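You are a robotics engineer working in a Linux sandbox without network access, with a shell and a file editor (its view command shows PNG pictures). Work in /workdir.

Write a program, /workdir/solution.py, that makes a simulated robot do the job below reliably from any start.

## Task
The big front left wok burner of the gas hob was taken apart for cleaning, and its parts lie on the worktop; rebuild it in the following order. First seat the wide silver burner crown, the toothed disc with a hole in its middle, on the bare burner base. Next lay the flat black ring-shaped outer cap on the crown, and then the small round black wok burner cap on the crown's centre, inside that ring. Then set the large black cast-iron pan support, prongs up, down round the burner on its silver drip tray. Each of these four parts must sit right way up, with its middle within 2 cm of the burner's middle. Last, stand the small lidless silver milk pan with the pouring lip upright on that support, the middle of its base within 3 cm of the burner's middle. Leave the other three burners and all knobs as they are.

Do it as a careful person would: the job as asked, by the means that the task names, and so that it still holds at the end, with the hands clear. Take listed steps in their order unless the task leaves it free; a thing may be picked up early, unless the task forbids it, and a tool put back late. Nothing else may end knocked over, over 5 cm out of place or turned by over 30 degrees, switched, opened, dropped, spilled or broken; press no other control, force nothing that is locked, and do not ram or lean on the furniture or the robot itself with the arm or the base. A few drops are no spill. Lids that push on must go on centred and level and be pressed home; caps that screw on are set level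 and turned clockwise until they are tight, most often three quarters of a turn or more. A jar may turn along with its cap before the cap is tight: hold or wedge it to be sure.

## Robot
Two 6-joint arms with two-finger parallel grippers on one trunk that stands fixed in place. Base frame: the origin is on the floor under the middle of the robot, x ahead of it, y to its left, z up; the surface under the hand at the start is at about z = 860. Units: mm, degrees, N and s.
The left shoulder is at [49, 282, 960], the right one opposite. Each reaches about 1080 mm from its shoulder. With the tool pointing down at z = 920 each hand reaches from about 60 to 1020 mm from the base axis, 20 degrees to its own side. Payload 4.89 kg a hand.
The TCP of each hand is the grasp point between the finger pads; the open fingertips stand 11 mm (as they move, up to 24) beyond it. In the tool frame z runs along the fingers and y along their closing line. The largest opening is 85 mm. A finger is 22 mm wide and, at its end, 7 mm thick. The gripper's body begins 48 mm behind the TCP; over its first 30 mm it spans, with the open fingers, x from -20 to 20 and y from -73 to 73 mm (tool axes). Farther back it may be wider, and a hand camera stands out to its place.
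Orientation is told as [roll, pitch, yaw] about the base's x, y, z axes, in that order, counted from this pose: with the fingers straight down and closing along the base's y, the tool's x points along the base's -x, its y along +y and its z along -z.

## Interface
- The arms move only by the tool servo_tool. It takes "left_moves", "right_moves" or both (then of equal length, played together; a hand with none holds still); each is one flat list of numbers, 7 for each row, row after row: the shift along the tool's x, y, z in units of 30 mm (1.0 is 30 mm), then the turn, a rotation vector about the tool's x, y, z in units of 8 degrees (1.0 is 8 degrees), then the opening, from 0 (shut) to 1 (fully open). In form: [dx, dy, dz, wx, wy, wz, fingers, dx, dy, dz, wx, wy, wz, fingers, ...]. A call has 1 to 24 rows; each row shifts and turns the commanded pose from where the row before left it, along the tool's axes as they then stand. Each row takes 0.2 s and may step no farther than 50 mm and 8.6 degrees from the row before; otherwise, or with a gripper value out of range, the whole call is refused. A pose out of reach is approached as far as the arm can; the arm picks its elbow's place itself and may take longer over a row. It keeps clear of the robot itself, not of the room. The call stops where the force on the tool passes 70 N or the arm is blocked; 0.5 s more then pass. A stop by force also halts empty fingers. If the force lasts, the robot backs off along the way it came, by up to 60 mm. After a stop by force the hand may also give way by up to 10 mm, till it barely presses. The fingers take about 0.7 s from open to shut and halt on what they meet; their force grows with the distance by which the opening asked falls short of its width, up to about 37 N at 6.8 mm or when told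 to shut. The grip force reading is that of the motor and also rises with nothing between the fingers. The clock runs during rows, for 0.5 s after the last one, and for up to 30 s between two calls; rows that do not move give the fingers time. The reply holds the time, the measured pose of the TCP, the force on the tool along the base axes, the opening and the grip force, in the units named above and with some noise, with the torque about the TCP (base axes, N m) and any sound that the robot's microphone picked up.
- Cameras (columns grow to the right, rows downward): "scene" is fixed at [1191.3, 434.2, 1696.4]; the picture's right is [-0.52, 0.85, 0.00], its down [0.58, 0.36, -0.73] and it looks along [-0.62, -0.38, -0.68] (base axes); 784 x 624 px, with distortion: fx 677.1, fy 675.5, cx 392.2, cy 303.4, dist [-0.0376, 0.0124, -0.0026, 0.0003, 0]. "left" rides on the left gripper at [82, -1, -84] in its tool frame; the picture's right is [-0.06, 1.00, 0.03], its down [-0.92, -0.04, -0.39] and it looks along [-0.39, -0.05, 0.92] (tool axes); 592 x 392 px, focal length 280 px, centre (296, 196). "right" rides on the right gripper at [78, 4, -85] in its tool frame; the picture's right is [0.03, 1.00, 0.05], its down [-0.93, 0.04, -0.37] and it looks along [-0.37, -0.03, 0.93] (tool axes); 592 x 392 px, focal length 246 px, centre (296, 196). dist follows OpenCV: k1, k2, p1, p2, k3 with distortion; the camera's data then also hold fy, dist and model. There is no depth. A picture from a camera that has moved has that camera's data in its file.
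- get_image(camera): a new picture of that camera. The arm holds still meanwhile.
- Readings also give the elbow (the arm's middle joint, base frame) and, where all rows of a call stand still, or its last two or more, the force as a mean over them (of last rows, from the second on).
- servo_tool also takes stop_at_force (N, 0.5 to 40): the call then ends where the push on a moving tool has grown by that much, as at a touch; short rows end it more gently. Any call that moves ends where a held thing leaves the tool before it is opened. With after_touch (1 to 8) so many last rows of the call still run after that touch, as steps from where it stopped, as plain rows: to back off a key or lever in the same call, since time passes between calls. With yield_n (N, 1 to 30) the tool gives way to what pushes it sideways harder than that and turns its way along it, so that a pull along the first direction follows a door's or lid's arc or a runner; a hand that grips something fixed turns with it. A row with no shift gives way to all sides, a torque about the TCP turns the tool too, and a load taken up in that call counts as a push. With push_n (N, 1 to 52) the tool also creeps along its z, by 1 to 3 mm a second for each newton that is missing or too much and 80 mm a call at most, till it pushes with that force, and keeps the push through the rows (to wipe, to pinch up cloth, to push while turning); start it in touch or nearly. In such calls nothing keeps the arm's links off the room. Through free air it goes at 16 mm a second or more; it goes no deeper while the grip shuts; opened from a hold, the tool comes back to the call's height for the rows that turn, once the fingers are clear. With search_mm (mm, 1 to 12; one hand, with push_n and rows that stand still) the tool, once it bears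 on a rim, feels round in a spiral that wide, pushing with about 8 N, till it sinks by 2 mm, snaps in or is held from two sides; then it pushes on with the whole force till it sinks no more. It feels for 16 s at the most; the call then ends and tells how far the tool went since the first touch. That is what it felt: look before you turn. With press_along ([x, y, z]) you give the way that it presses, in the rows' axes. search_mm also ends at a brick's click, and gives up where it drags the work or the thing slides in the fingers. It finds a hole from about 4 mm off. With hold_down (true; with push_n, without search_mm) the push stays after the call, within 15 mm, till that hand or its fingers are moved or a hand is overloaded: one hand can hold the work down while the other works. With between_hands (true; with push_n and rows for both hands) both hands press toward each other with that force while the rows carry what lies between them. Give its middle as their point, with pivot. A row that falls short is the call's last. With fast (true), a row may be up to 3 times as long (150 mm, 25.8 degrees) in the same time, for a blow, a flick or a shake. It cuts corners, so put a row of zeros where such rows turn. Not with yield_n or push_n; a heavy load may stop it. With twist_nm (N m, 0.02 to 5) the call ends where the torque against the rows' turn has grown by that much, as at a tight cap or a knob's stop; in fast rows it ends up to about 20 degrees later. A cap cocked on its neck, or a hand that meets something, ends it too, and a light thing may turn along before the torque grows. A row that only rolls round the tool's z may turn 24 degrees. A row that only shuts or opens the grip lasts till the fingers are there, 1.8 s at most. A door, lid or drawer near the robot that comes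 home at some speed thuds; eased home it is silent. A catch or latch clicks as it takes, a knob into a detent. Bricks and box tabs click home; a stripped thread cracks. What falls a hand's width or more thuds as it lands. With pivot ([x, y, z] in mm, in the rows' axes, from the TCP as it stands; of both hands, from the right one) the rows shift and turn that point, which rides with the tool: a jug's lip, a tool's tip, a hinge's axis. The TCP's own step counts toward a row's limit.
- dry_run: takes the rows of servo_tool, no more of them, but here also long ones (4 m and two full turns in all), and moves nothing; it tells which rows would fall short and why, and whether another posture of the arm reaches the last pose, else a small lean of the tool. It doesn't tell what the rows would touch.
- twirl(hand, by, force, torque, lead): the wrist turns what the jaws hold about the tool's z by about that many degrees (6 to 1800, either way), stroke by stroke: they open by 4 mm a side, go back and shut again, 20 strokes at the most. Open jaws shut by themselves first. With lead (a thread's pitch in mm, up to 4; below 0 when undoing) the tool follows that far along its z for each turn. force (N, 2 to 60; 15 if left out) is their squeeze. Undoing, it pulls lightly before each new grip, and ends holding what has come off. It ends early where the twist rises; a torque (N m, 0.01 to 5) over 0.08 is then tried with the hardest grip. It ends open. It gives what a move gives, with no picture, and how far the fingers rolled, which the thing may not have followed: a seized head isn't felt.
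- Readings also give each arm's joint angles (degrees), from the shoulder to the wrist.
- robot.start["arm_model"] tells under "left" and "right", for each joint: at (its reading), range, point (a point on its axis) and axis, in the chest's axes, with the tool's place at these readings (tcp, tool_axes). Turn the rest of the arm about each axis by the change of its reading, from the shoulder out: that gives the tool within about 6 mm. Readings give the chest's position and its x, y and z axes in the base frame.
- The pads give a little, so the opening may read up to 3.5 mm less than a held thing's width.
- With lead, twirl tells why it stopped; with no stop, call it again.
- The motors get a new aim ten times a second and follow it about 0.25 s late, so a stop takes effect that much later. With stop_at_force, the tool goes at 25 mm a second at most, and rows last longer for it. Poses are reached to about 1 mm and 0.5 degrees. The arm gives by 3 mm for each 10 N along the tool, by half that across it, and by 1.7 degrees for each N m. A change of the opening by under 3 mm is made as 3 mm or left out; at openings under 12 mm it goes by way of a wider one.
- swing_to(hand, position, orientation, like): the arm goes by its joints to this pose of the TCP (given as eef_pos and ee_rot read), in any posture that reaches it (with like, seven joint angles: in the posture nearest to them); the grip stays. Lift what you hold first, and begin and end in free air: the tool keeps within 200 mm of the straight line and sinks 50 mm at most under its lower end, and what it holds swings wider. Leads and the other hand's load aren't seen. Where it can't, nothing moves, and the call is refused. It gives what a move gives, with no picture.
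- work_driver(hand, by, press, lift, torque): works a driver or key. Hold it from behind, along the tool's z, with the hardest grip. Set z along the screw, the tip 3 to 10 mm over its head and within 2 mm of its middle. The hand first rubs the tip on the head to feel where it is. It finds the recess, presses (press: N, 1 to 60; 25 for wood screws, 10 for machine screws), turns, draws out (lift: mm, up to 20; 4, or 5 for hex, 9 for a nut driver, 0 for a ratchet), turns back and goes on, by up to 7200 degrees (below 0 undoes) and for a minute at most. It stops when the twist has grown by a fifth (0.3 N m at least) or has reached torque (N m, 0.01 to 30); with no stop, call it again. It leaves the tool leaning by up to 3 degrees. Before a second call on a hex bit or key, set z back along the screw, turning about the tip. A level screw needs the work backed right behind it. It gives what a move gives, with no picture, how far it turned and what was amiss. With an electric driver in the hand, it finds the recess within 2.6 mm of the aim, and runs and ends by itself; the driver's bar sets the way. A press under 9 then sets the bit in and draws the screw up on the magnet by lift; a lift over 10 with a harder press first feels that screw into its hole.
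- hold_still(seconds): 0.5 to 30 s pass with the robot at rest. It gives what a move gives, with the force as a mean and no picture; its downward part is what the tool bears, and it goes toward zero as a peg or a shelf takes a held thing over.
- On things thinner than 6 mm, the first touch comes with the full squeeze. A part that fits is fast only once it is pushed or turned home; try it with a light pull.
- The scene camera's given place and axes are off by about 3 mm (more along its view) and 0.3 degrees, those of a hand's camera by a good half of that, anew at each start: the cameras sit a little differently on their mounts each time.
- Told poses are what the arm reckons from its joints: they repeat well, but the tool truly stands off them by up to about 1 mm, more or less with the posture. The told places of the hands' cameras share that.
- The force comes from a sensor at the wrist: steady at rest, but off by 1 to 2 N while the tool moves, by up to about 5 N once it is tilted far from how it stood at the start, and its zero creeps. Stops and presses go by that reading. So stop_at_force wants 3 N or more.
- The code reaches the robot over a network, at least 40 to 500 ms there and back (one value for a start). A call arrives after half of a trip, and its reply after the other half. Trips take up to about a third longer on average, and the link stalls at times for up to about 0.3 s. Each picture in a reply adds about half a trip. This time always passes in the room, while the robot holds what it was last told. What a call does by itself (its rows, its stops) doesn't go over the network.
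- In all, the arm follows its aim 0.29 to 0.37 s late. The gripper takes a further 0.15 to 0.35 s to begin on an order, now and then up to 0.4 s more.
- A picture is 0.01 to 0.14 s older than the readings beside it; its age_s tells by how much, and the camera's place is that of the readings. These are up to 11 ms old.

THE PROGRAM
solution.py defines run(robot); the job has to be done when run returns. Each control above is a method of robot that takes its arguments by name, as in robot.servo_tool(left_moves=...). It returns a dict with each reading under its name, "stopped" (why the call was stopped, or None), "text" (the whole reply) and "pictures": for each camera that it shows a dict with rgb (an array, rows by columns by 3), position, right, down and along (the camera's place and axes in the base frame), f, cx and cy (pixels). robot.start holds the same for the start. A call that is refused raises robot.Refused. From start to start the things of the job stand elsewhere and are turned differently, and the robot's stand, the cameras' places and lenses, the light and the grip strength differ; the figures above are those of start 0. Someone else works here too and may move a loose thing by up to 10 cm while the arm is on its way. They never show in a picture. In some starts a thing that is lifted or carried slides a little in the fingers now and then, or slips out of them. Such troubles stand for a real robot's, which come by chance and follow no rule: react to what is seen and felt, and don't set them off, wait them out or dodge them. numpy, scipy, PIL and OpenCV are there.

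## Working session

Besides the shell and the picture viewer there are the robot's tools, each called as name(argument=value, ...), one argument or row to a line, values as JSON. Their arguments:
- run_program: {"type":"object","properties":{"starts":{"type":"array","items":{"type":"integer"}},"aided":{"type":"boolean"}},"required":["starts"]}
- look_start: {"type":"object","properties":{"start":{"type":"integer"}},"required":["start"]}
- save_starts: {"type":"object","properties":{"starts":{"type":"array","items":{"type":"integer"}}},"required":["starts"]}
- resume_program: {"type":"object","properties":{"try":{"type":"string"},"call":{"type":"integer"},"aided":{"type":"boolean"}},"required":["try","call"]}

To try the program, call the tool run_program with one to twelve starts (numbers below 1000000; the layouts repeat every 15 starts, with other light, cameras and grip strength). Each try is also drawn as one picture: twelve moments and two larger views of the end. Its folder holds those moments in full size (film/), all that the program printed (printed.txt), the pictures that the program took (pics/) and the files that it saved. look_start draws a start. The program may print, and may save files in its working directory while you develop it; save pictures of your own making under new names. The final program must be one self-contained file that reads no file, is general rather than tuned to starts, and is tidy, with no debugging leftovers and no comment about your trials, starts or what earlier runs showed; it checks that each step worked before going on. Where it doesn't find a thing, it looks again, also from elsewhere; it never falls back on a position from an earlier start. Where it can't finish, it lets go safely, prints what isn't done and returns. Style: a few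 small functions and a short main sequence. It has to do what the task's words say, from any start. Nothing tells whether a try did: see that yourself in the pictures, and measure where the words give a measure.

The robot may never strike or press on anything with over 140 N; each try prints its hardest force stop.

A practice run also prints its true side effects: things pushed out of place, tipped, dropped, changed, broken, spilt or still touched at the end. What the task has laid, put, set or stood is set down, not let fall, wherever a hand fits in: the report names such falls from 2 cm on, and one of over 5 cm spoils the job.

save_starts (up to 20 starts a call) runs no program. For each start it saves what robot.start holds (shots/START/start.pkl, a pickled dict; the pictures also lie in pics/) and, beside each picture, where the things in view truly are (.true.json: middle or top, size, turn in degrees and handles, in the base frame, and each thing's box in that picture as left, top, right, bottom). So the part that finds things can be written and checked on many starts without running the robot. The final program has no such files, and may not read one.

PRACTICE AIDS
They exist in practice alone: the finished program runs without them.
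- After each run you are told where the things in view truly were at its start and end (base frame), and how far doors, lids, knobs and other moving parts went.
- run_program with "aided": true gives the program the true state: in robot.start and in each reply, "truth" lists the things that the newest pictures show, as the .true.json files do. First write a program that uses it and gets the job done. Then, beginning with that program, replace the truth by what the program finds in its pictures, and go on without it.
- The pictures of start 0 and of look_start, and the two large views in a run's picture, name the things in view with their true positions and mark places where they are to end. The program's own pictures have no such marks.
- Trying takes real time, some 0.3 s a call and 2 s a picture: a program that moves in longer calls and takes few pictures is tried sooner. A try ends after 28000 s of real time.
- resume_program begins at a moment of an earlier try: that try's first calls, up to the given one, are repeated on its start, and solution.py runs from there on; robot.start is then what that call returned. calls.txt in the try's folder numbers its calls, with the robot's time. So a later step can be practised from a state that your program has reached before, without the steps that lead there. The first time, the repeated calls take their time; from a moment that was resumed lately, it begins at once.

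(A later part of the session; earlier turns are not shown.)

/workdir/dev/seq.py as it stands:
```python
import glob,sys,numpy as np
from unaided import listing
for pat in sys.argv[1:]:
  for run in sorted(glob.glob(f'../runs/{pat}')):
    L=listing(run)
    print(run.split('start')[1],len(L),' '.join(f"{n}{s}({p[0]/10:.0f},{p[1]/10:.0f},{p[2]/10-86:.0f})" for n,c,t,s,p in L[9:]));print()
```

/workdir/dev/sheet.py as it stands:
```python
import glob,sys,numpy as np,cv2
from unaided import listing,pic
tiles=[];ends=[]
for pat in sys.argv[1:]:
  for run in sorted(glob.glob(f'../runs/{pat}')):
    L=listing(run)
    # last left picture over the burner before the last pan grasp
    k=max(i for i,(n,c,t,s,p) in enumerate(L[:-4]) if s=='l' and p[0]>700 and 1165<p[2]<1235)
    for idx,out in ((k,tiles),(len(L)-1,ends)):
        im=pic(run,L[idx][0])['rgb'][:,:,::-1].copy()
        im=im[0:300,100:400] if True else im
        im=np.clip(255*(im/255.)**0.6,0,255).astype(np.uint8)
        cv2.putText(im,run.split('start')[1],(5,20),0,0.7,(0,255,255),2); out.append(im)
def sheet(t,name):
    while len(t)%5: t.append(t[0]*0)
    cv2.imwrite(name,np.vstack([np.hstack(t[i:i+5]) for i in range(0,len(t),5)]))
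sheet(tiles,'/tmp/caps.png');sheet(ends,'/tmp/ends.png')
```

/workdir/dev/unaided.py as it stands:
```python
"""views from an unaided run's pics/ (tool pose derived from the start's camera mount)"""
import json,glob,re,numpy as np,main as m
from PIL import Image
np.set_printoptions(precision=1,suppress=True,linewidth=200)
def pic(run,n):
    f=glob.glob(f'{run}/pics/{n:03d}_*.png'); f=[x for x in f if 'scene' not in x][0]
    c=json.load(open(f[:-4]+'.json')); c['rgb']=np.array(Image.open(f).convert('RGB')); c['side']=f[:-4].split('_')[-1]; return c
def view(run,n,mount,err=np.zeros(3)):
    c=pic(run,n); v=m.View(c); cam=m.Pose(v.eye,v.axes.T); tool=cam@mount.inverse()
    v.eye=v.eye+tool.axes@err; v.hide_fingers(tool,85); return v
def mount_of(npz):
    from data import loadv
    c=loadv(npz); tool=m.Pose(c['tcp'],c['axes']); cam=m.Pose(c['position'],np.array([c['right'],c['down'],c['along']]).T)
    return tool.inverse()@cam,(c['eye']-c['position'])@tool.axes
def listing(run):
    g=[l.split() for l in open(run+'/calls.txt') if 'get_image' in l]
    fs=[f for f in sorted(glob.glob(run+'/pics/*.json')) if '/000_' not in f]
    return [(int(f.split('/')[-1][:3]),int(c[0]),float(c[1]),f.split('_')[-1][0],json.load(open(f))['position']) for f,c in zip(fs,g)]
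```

```bash
cd /workdir/dev; python sheet.py '063_*' '064_*'; python seq.py '063_*' '064_*'; cat ../runs/06[34]_*/printed.txt | head
```

```text
90000 44 28l(40,16,24) 30l(40,5,24) 34l(40,16,19) 40l(40,16,12) 48l(81,2,23) 58l(81,11,23) 61l(80,4,23) 65r(52,-10,23) 68r(52,-21,23) 74l(54,-8,19) 80l(54,-8,11) 87l(79,5,22) 97l(81,11,23) 99l(80,4,23) 103r(35,-13,23) 105r(36,-24,24) 110l(36,-12,18) 116l(35,-12,10) 123l(82,13,22) 132l(81,11,23) 134l(80,5,23) 137l(47,40,30) 139l(47,27,30) 142l(44,38,22) 148l(44,39,14) 155l(77,7,26) 164l(77,15,34) 166l(73,3,34) 169r(39,-32,28) 172r(39,-45,28) 175r(47,-48,25) 181r(46,-47,18) 187r(86,-2,32) 198l(76,15,37) 200l(73,3,37)

90001 78 28l(45,26,24) 30l(45,14,24) 34l(44,25,19) 40l(44,25,12) 48l(79,32,23) 58l(82,33,24) 60l(82,25,24) 64r(43,2,24) 67r(43,-9,24) 73l(40,-0,19) 80l(40,-0,11) 87l(78,29,23) 93l(78,29,22) 102l(83,32,24) 105l(82,25,24) 109r(46,-12,24) 111r(46,-23,24) 116l(47,-11,18) 122l(46,-11,11) 131r(46,-12,24) 133r(46,-23,24) 135r(42,-47,44) 138r(42,-17,44) 140r(66,-15,43) 143l(42,46,44) 146l(71,34,44) 148l(67,13,42) 150l(42,15,44) 154r(47,-6,24) 156r(47,-18,24) 159l(82,32,24) 161l(82,25,24) 165l(48,-6,18) 170l(48,-6,11) 177l(80,33,22) 186l(82,32,24) 188l(82,25,24) 190l(40,49,30) 192l(40,35,30) 196l(38,37,22) 201l(38,37,14) 208l(77,26,26) 217l(78,36,35) 219l(77,22,35) 222r(58,-25,28) 224r(58,-38,28) 228r(67,-40,26) 233r(67,-40,18) 241r(58,-25,28) 243r(58,-38,28) 246r(67,-37,26) 250r(58,-22,28) 252r(58,-34,28) 255r(42,-47,44) 257r(42,-17,44) 259r(66,-15,43) 262l(42,46,44) 264l(71,34,44) 266l(67,13,42) 268l(42,15,44) 272r(56,-17,28) 274r(56,-30,28) 277l(78,36,35) 279l(77,22,35) 284r(64,-32,26) 289r(64,-32,18) 296r(83,21,33) 305l(77,36,38) 307l(76,23,38)

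90002 59 28l(56,21,23) 30l(56,10,23) 34l(54,20,18) 40l(54,20,11) 48l(80,11,22) 58l(82,17,23) 61l(80,10,22) 65r(46,-4,23) 68r(46,-16,23) 74l(47,-2,18) 86r(46,-4,23) 88r(47,-15,23) 91r(42,-47,43) 93r(42,-17,43) 95r(68,-15,43) 99l(42,46,43) 101l(71,34,43) 103l(69,11,42) 106l(42,15,43) 110r(44,-11,23) 112r(44,-22,23) 116l(82,17,23) 118l(81,10,23) 122l(40,-14,18) 129l(40,-14,10) 136l(84,22,21) 141l(85,22,21) 150l(82,17,22) 152l(81,11,22) 156r(58,-17,23) 158r(58,-28,23) 163l(58,-16,17) 168l(58,-16,10) 175l(80,16,21) 184l(82,17,22) 186l(81,11,22) 188l(41,44,29) 190l(42,31,29) 194l(38,37,21) 199l(38,37,13) 206l(78,8,25) 215l(77,21,34) 217l(74,8,33) 220r(55,-42,28) 222r(55,-55,28) 226r(60,-58,25) 231r(60,-58,17) 238r(86,4,32) 248l(76,21,36) 250l(74,9,36)

90003 88 28l(52,41,24) 30l(53,30,24) 34l(52,41,19) 40l(52,42,11) 48l(77,32,23) 58l(81,32,24) 60l(81,24,24) 63l(56,10,24) 65l(55,-1,24) 69l(52,4,18) 80l(56,10,24) 83l(56,-1,24) 87r(42,-47,43) 89r(42,-17,43) 91r(67,-14,43) 95l(42,45,44) 97l(71,34,44) 100l(67,12,42) 102l(42,14,44) 105l(54,15,24) 107l(54,4,24) 109l(81,32,24) 111l(80,24,24) 115l(51,7,18) 122l(51,7,11) 129l(77,23,22) 138l(81,32,24) 140l(81,24,24) 143l(38,11,24) 145l(37,-0,24) 148l(36,10,18) 154l(36,10,11) 164l(81,31,24) 166l(81,25,24) 170r(42,-47,43) 172r(42,-17,43) 174r(68,-14,43) 178l(42,45,44) 180l(71,34,44) 182l(67,12,42) 184l(42,14,44) 186l(68,27,24) 189l(67,18,24) 191l(81,31,24) 193l(81,24,24) 196l(64,23,24) 202l(64,23,16) 206l(77,28,22) 215l(81,31,24) 217l(81,24,24) 219l(43,60,30) 221l(43,46,30) 225l(40,51,21) 230l(40,51,14) 237l(77,36,26) 245l(76,35,35) 248l(75,21,35) 251r(47,-29,27) 253r(47,-42,27) 256r(58,-44,25) 262r(58,-44,17) 270r(47,-29,27) 272r(47,-42,27) 274r(42,-47,43) 276r(42,-17,43) 278r(67,-14,43) 281l(42,45,44) 283l(71,34,44) 286l(67,12,42) 288l(42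,14,44) 291r(49,2,27) 293r(49,-11,27) 296l(76,35,35) 299l(75,21,35) 303r(56,-14,25) 308r(56,-14,17) 315r(82,20,32) 325l(76,35,39) 327l(75,22,38)

90004 58 28l(46,25,24) 30l(46,14,24) 34l(43,18,19) 44l(46,25,24) 46l(46,14,24) 50r(43,-47,44) 52r(43,-17,44) 55r(67,-15,43) 59l(42,46,44) 61l(72,34,44) 64l(68,12,42) 66l(42,15,44) 69l(38,28,24) 71l(38,17,24) 74l(79,27,29) 76l(78,17,29) 80l(36,25,19) 86l(36,25,12) 93l(77,26,23) 103l(81,26,24) 105l(80,18,24) 108l(51,7,24) 110l(51,-4,24) 113l(53,9,19) 120l(53,9,11) 127l(76,20,22) 137l(82,25,24) 139l(81,19,24) 142r(38,-16,24) 145r(39,-27,24) 149l(38,-16,18) 155l(38,-16,11) 162l(80,28,22) 171l(81,26,24) 173l(81,19,24) 175l(49,45,30) 177l(49,31,30) 181l(45,37,22) 186l(45,37,14) 193l(74,23,26) 202l(77,29,36) 204l(75,16,35) 207r(41,-33,28) 209r(41,-46,27) 213r(51,-48,25) 218r(51,-48,17) 225r(82,13,32) 235l(76,29,38) 237l(74,17,38)

90005 58 28l(48,16,25) 30l(48,5,25) 34l(50,19,20) 40l(50,19,12) 48l(81,4,24) 59l(81,14,24) 61l(79,7,24) 65r(50,-3,24) 68r(50,-15,25) 73l(52,-1,19) 86r(50,-3,24) 88r(50,-14,25) 91r(42,-47,45) 93r(42,-17,45) 95r(66,-15,44) 99l(42,46,45) 101l(71,34,45) 103l(67,12,43) 106l(42,15,45) 110r(41,-6,25) 112r(41,-17,25) 116l(81,14,24) 118l(80,7,24) 122l(42,-4,19) 129l(42,-4,12) 136l(79,9,23) 145l(81,14,24) 147l(80,7,24) 150r(53,-22,24) 153r(53,-33,25) 157l(53,-22,18) 163l(53,-22,11) 170l(83,17,22) 179l(81,14,24) 181l(80,7,24) 183l(46,38,31) 185l(46,24,31) 188l(43,30,22) 194l(43,30,15) 201l(77,12,27) 209l(76,18,35) 212l(73,5,35) 215r(42,-37,29) 217r(42,-49,29) 220r(46,-52,26) 226r(46,-52,19) 233r(86,1,33) 243l(75,18,38) 245l(73,6,38)

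90006 58 28l(45,24,24) 30l(45,13,24) 34l(44,24,19) 40l(44,24,12) 48l(80,31,23) 58l(83,31,24) 60l(82,24,24) 64r(46,4,24) 67r(46,-7,24) 72l(43,-2,19) 85r(46,4,24) 87r(46,-7,24) 90r(42,-47,44) 92r(42,-17,44) 94r(66,-15,43) 98l(42,46,44) 100l(72,34,44) 102l(67,12,42) 105l(42,15,44) 107l(51,9,24) 109l(51,-2,24) 112l(83,31,24) 114l(82,24,24) 118l(48,4,19) 125l(48,4,11) 132l(79,26,22) 141l(83,31,24) 143l(83,24,24) 146r(44,-9,24) 149r(44,-20,24) 153l(45,-9,18) 159l(44,-9,11) 166l(81,30,22) 175l(84,31,24) 177l(83,24,24) 179l(42,56,30) 181l(42,42,30) 185l(38,48,22) 190l(38,48,14) 197l(78,22,26) 206l(78,35,35) 208l(77,21,35) 211r(58,-13,28) 214r(58,-26,28) 217r(66,-29,25) 222r(66,-29,18) 229r(84,19,33) 239l(78,34,38) 241l(76,22,38)

90007 47 28l(42,19,24) 30l(42,8,24) 34l(42,20,18) 40l(42,20,11) 48l(78,28,22) 58l(82,29,23) 60l(81,21,23) 64r(43,4,23) 67r(43,-7,23) 72l(40,-2,18) 80l(40,-2,10) 87l(80,31,22) 93l(80,30,21) 99l(80,31,21) 105l(80,30,21) 114l(82,28,23) 116l(82,21,23) 120r(49,-8,23) 122r(49,-20,23) 127l(50,-9,18) 133l(50,-9,10) 140l(79,22,22) 149l(82,28,23) 151l(82,21,23) 153l(48,47,29) 156l(48,34,29) 159l(45,43,21) 165l(45,43,13) 171l(77,31,26) 180l(77,32,35) 183l(76,18,34) 186r(56,-30,27) 188r(56,-43,27) 192r(67,-45,25) 197r(66,-45,17) 204r(84,16,32) 214l(77,31,38) 216l(75,19,37)

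90008 58 28l(41,26,24) 30l(41,15,24) 34l(39,24,19) 40l(39,24,11) 48l(81,8,22) 58l(82,18,23) 61l(81,11,23) 63l(56,7,23) 66l(56,-4,24) 70l(53,1,18) 76l(53,1,10) 83l(82,19,22) 93l(83,18,23) 95l(82,11,23) 99r(59,-20,24) 101r(59,-32,24) 106l(60,-19,17) 117r(59,-20,24) 120r(59,-31,24) 122r(42,-47,44) 124r(42,-17,44) 127r(68,-14,43) 130l(42,46,44) 132l(72,35,43) 135l(68,13,42) 137l(42,16,44) 141r(51,-15,23) 143r(51,-26,24) 146l(82,18,22) 149l(82,11,23) 152l(52,-15,17) 158l(52,-15,10) 165l(80,11,21) 174l(83,18,23) 176l(82,11,23) 178l(47,47,29) 180l(48,34,29) 184l(44,42,21) 189l(44,42,13) 196l(78,18,26) 205l(77,22,34) 207l(75,9,33) 210r(49,-35,28) 212r(49,-47,28) 216r(59,-50,25) 221r(59,-50,18) 228r(87,4,33) 238l(77,22,36) 240l(75,9,37)

90009 44 28l(52,20,23) 30l(51,9,23) 34l(51,20,18) 40l(51,20,11) 48l(82,17,22) 58l(84,25,22) 61l(83,18,22) 65r(57,-0,23) 68r(57,-11,23) 73l(60,2,18) 81l(59,2,10) 88l(81,22,22) 98l(84,25,22) 100l(84,18,22) 104r(44,-29,23) 106r(44,-40,23) 112l(46,-28,17) 118l(46,-28,9) 125l(82,17,21) 134l(84,25,22) 136l(84,18,22) 139l(43,50,29) 141l(44,36,29) 144l(42,36,21) 150l(42,36,13) 157l(81,25,25) 166l(79,28,34) 168l(77,15,33) 172r(60,-35,27) 174r(60,-48,27) 177r(70,-50,25) 183r(70,-50,17) 190r(88,11,32) 200l(78,28,36) 202l(77,16,36)

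90010 59 28l(52,7,24) 30l(52,-4,24) 34l(50,8,18) 41l(50,8,10) 49l(81,8,22) 59l(83,11,22) 62l(81,4,23) 66r(52,-8,24) 69r(53,-19,24) 74l(53,-5,18) 81l(53,-5,10) 89l(81,7,21) 98l(83,11,22) 100l(82,4,23) 105r(41,-27,24) 107r(41,-38,24) 112l(40,-25,16) 118l(40,-25,9) 126l(83,11,22) 128l(82,4,23) 132r(42,-47,44) 134r(42,-17,44) 136r(66,-15,43) 140l(42,46,44) 142l(72,34,44) 144l(68,12,43) 146l(42,15,44) 150r(58,-5,24) 152r(58,-16,24) 156l(83,11,22) 158l(82,4,23) 162l(56,-5,16) 167l(56,-5,9) 174l(81,4,20) 183l(83,11,22) 185l(82,4,23) 187l(59,44,30) 189l(59,30,30) 193l(55,39,21) 198l(55,39,14) 205l(82,12,26) 214l(77,15,33) 216l(75,3,33) 219r(52,-39,28) 222r(52,-52,28) 225r(60,-55,26) 230r(60,-55,18) 237r(89,-4,33) 247l(78,15,36) 249l(75,3,36)

90011 44 28l(55,23,23) 30l(55,12,23) 34l(53,21,18) 41l(53,21,11) 49l(80,25,22) 60l(83,25,23) 62l(82,18,23) 66r(44,1,23) 69r(44,-10,23) 74l(45,3,17) 82l(46,3,10) 89l(80,26,21) 98l(83,25,23) 101l(82,18,23) 105r(48,-18,23) 107r(48,-29,23) 112l(49,-19,17) 118l(49,-19,10) 125l(80,21,21) 134l(83,25,23) 136l(82,18,23) 139l(49,51,29) 141l(49,37,29) 144l(46,48,21) 150l(45,48,13) 157l(80,29,25) 166l(79,29,34) 168l(77,15,34) 171r(51,-33,27) 174r(51,-46,27) 177r(56,-49,25) 183r(56,-49,17) 190r(85,12,32) 200l(77,29,37) 202l(76,16,37)

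90012 59 28l(48,19,23) 30l(48,8,23) 34l(46,19,17) 40l(46,19,10) 48l(84,15,21) 59l(86,21,22) 61l(85,14,22) 65r(58,3,23) 68r(58,-8,23) 74l(55,-2,17) 81l(55,-2,10) 88l(88,24,22) 98l(86,21,21) 100l(85,14,22) 104r(49,-10,23) 106r(49,-21,23) 111l(49,-9,16) 117l(49,-9,8) 124l(84,16,20) 133l(86,21,22) 135l(85,14,22) 138l(53,42,29) 140l(53,28,29) 143l(50,38,21) 149l(50,38,13) 156l(85,10,25) 165l(80,25,33) 167l(79,12,33) 171r(48,-27,28) 173r(48,-40,28) 176r(55,-43,25) 182r(55,-43,17) 190r(48,-28,27) 192r(48,-40,27) 194r(42,-47,43) 196r(42,-18,43) 198r(68,-15,43) 202l(42,46,43) 204l(72,34,43) 206l(68,12,41) 208l(42,15,43) 211r(51,-15,27) 214r(51,-28,27) 217l(80,25,33) 219l(78,12,33) 224r(58,-31,25) 229r(58,-31,17) 236r(88,9,32) 246l(80,25,35) 248l(78,13,35)

90013 47 28l(57,19,23) 30l(57,9,23) 34l(57,20,18) 40l(57,19,10) 48l(84,16,22) 54l(84,16,19) 61l(84,16,19) 67l(84,16,19) 77l(85,25,22) 79l(84,17,22) 83r(59,-10,22) 85r(59,-21,22) 90l(61,-8,17) 98l(61,-8,10) 105l(82,21,21) 114l(85,24,22) 116l(85,18,22) 120r(44,-22,22) 122r(44,-33,22) 127l(44,-23,17) 133l(44,-22,10) 140l(85,16,21) 149l(85,24,22) 151l(85,18,22) 153l(51,47,29) 155l(51,33,29) 159l(48,44,20) 164l(48,44,13) 171l(81,23,25) 180l(80,28,33) 182l(78,15,33) 186r(48,-36,26) 188r(48,-49,27) 191r(57,-52,24) 197r(57,-52,17) 204r(87,13,31) 214l(79,28,36) 216l(78,16,36)

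90014 44 28l(49,17,24) 30l(49,6,24) 34l(48,17,19) 40l(48,17,12) 48l(77,25,23) 58l(81,25,24) 60l(81,17,24) 64r(53,2,25) 67r(53,-9,25) 72l(55,4,19) 80l(55,4,11) 88l(76,22,23) 97l(82,25,24) 99l(81,18,24) 103r(61,-20,24) 105r(61,-31,25) 110l(72,-23,20) 116l(73,-24,12) 121l(81,26,24) 130l(82,25,24) 132l(81,18,24) 135l(41,47,30) 137l(41,34,30) 140l(40,33,22) 146l(40,33,14) 153l(74,22,27) 162l(77,28,36) 164l(75,15,36) 168r(46,-30,29) 170r(46,-43,29) 173r(53,-46,26) 179r(53,-46,19) 186r(84,13,34) 196l(76,28,39) 198l(74,16,39)
```

View /tmp/caps.png

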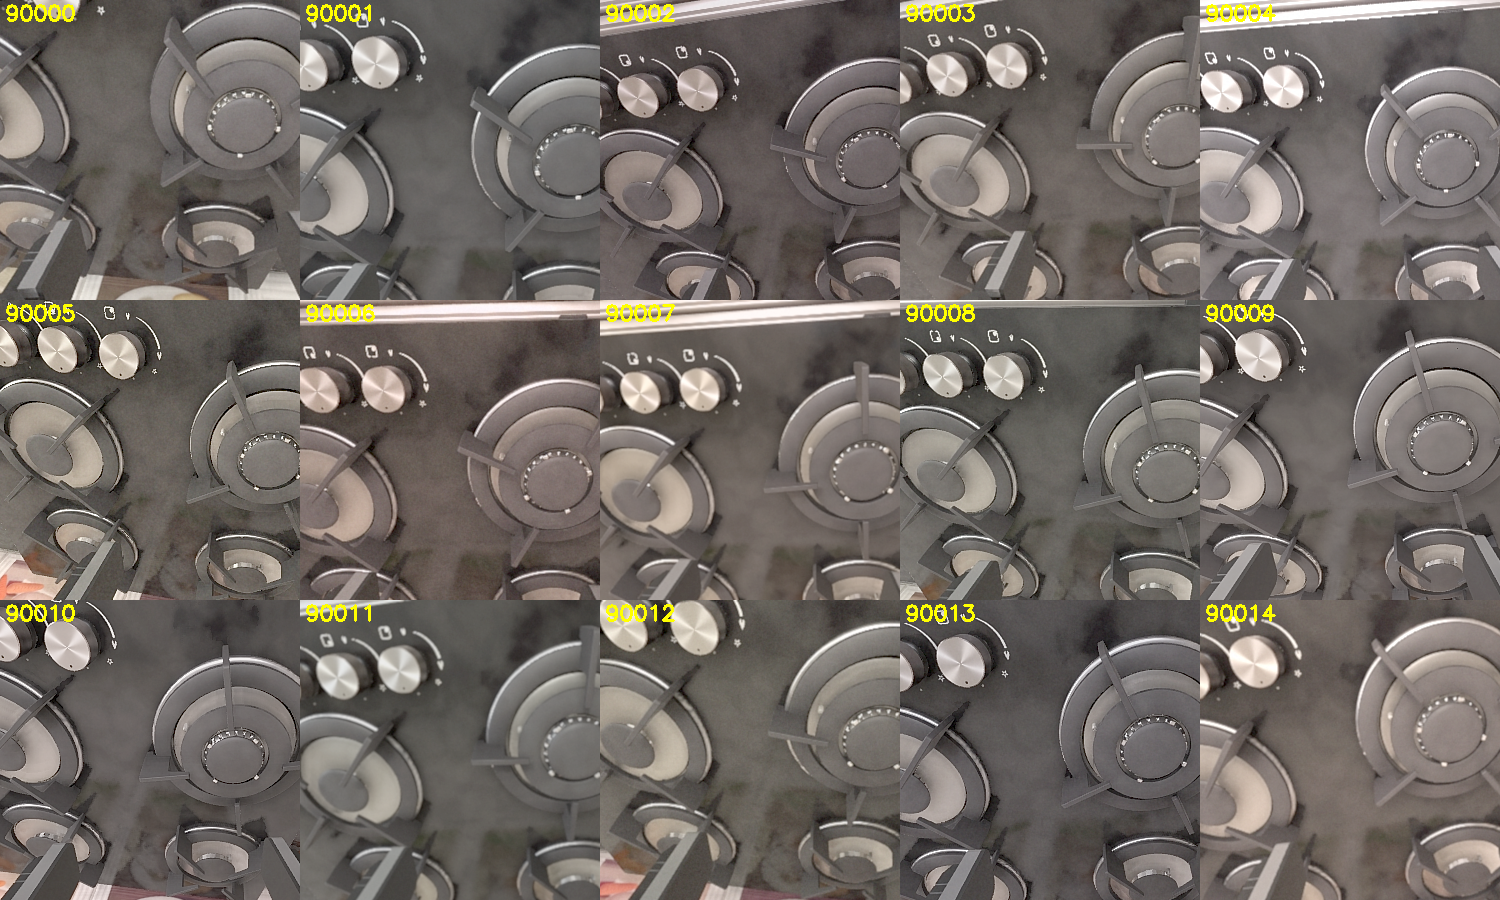

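View /tmp/ends.png

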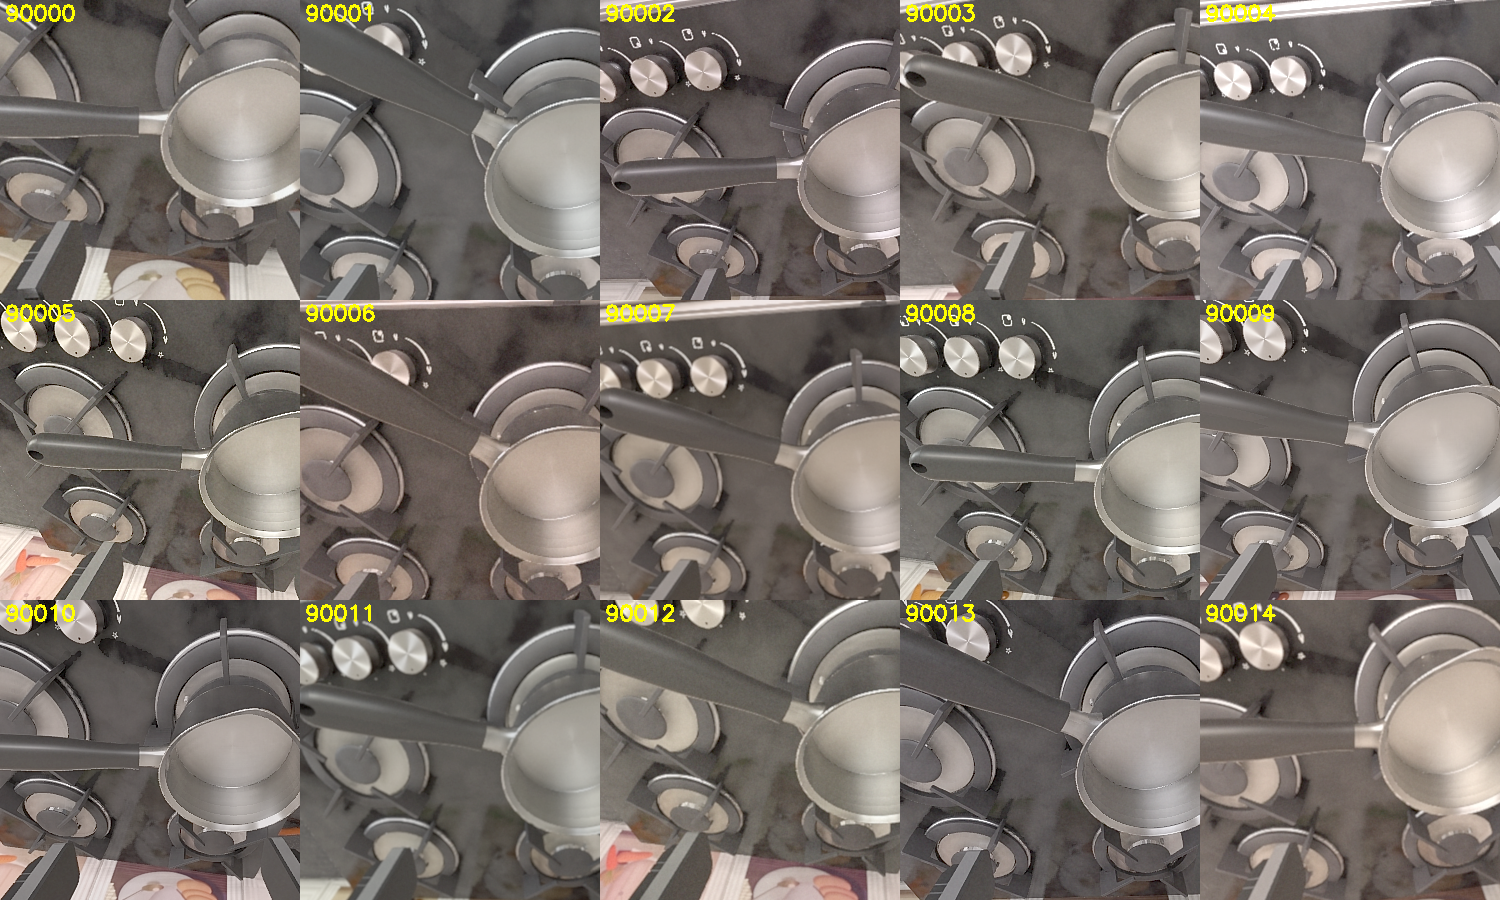

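```bash
cd /workdir; ls runs/063_start90003; sed -n 118,128p runs/063_start90003/calls.txt | cut -c1-200; grep -c "left the tool" runs/06[34]_*/calls.txt; cmp solution.py dev/main_v15.py && echo same; grep -n "open(\|print(\|truth\|pickle\|save" solution.py; python -m pyflakes solution.py 2>/dev/null; awk 'length>120' solution.py | wc -l
```

```text
calls.txt
film
film.png
pics
printed.txt
solution.py
118 213.1 s servo_tool
119 213.3 s get_image
120 216.5 s servo_tool
121 217.9 s servo_tool
122 218.1 s get_image
123 221.2 s servo_tool
124 223.4 s servo_tool
125 225.8 s servo_tool
126 227.4 s servo_tool
127 227.6 s get_image
128 229.5 s servo_tool
runs/063_start90000/calls.txt:0
runs/063_start90001/calls.txt:0
runs/063_start90002/calls.txt:0
runs/063_start90003/calls.txt:0
runs/063_start90004/calls.txt:0
runs/063_start90005/calls.txt:0
runs/063_start90006/calls.txt:0
runs/063_start90007/calls.txt:0
runs/064_start90008/calls.txt:0
runs/064_start90009/calls.txt:0
runs/064_start90010/calls.txt:0
runs/064_start90011/calls.txt:0
runs/064_start90012/calls.txt:0
runs/064_start90013/calls.txt:0
runs/064_start90014/calls.txt:0
same
796:        print(f"Stopped: {trouble}. Not in place:", ", ".join(part.name for part in PARTS if part not in job.placed))
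0
```

View /workdir/runs/063_start90003/film.png

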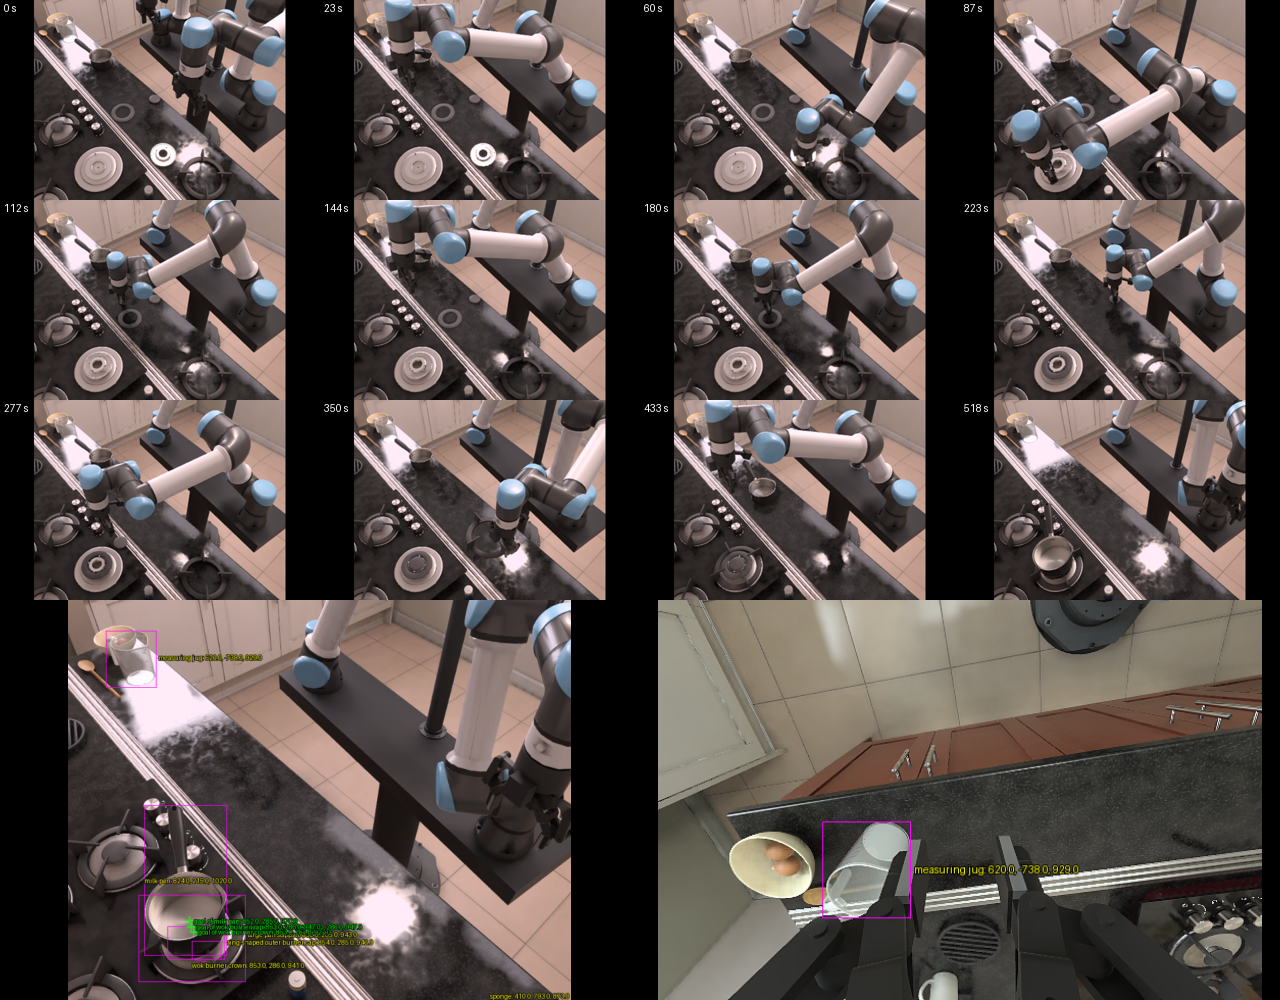

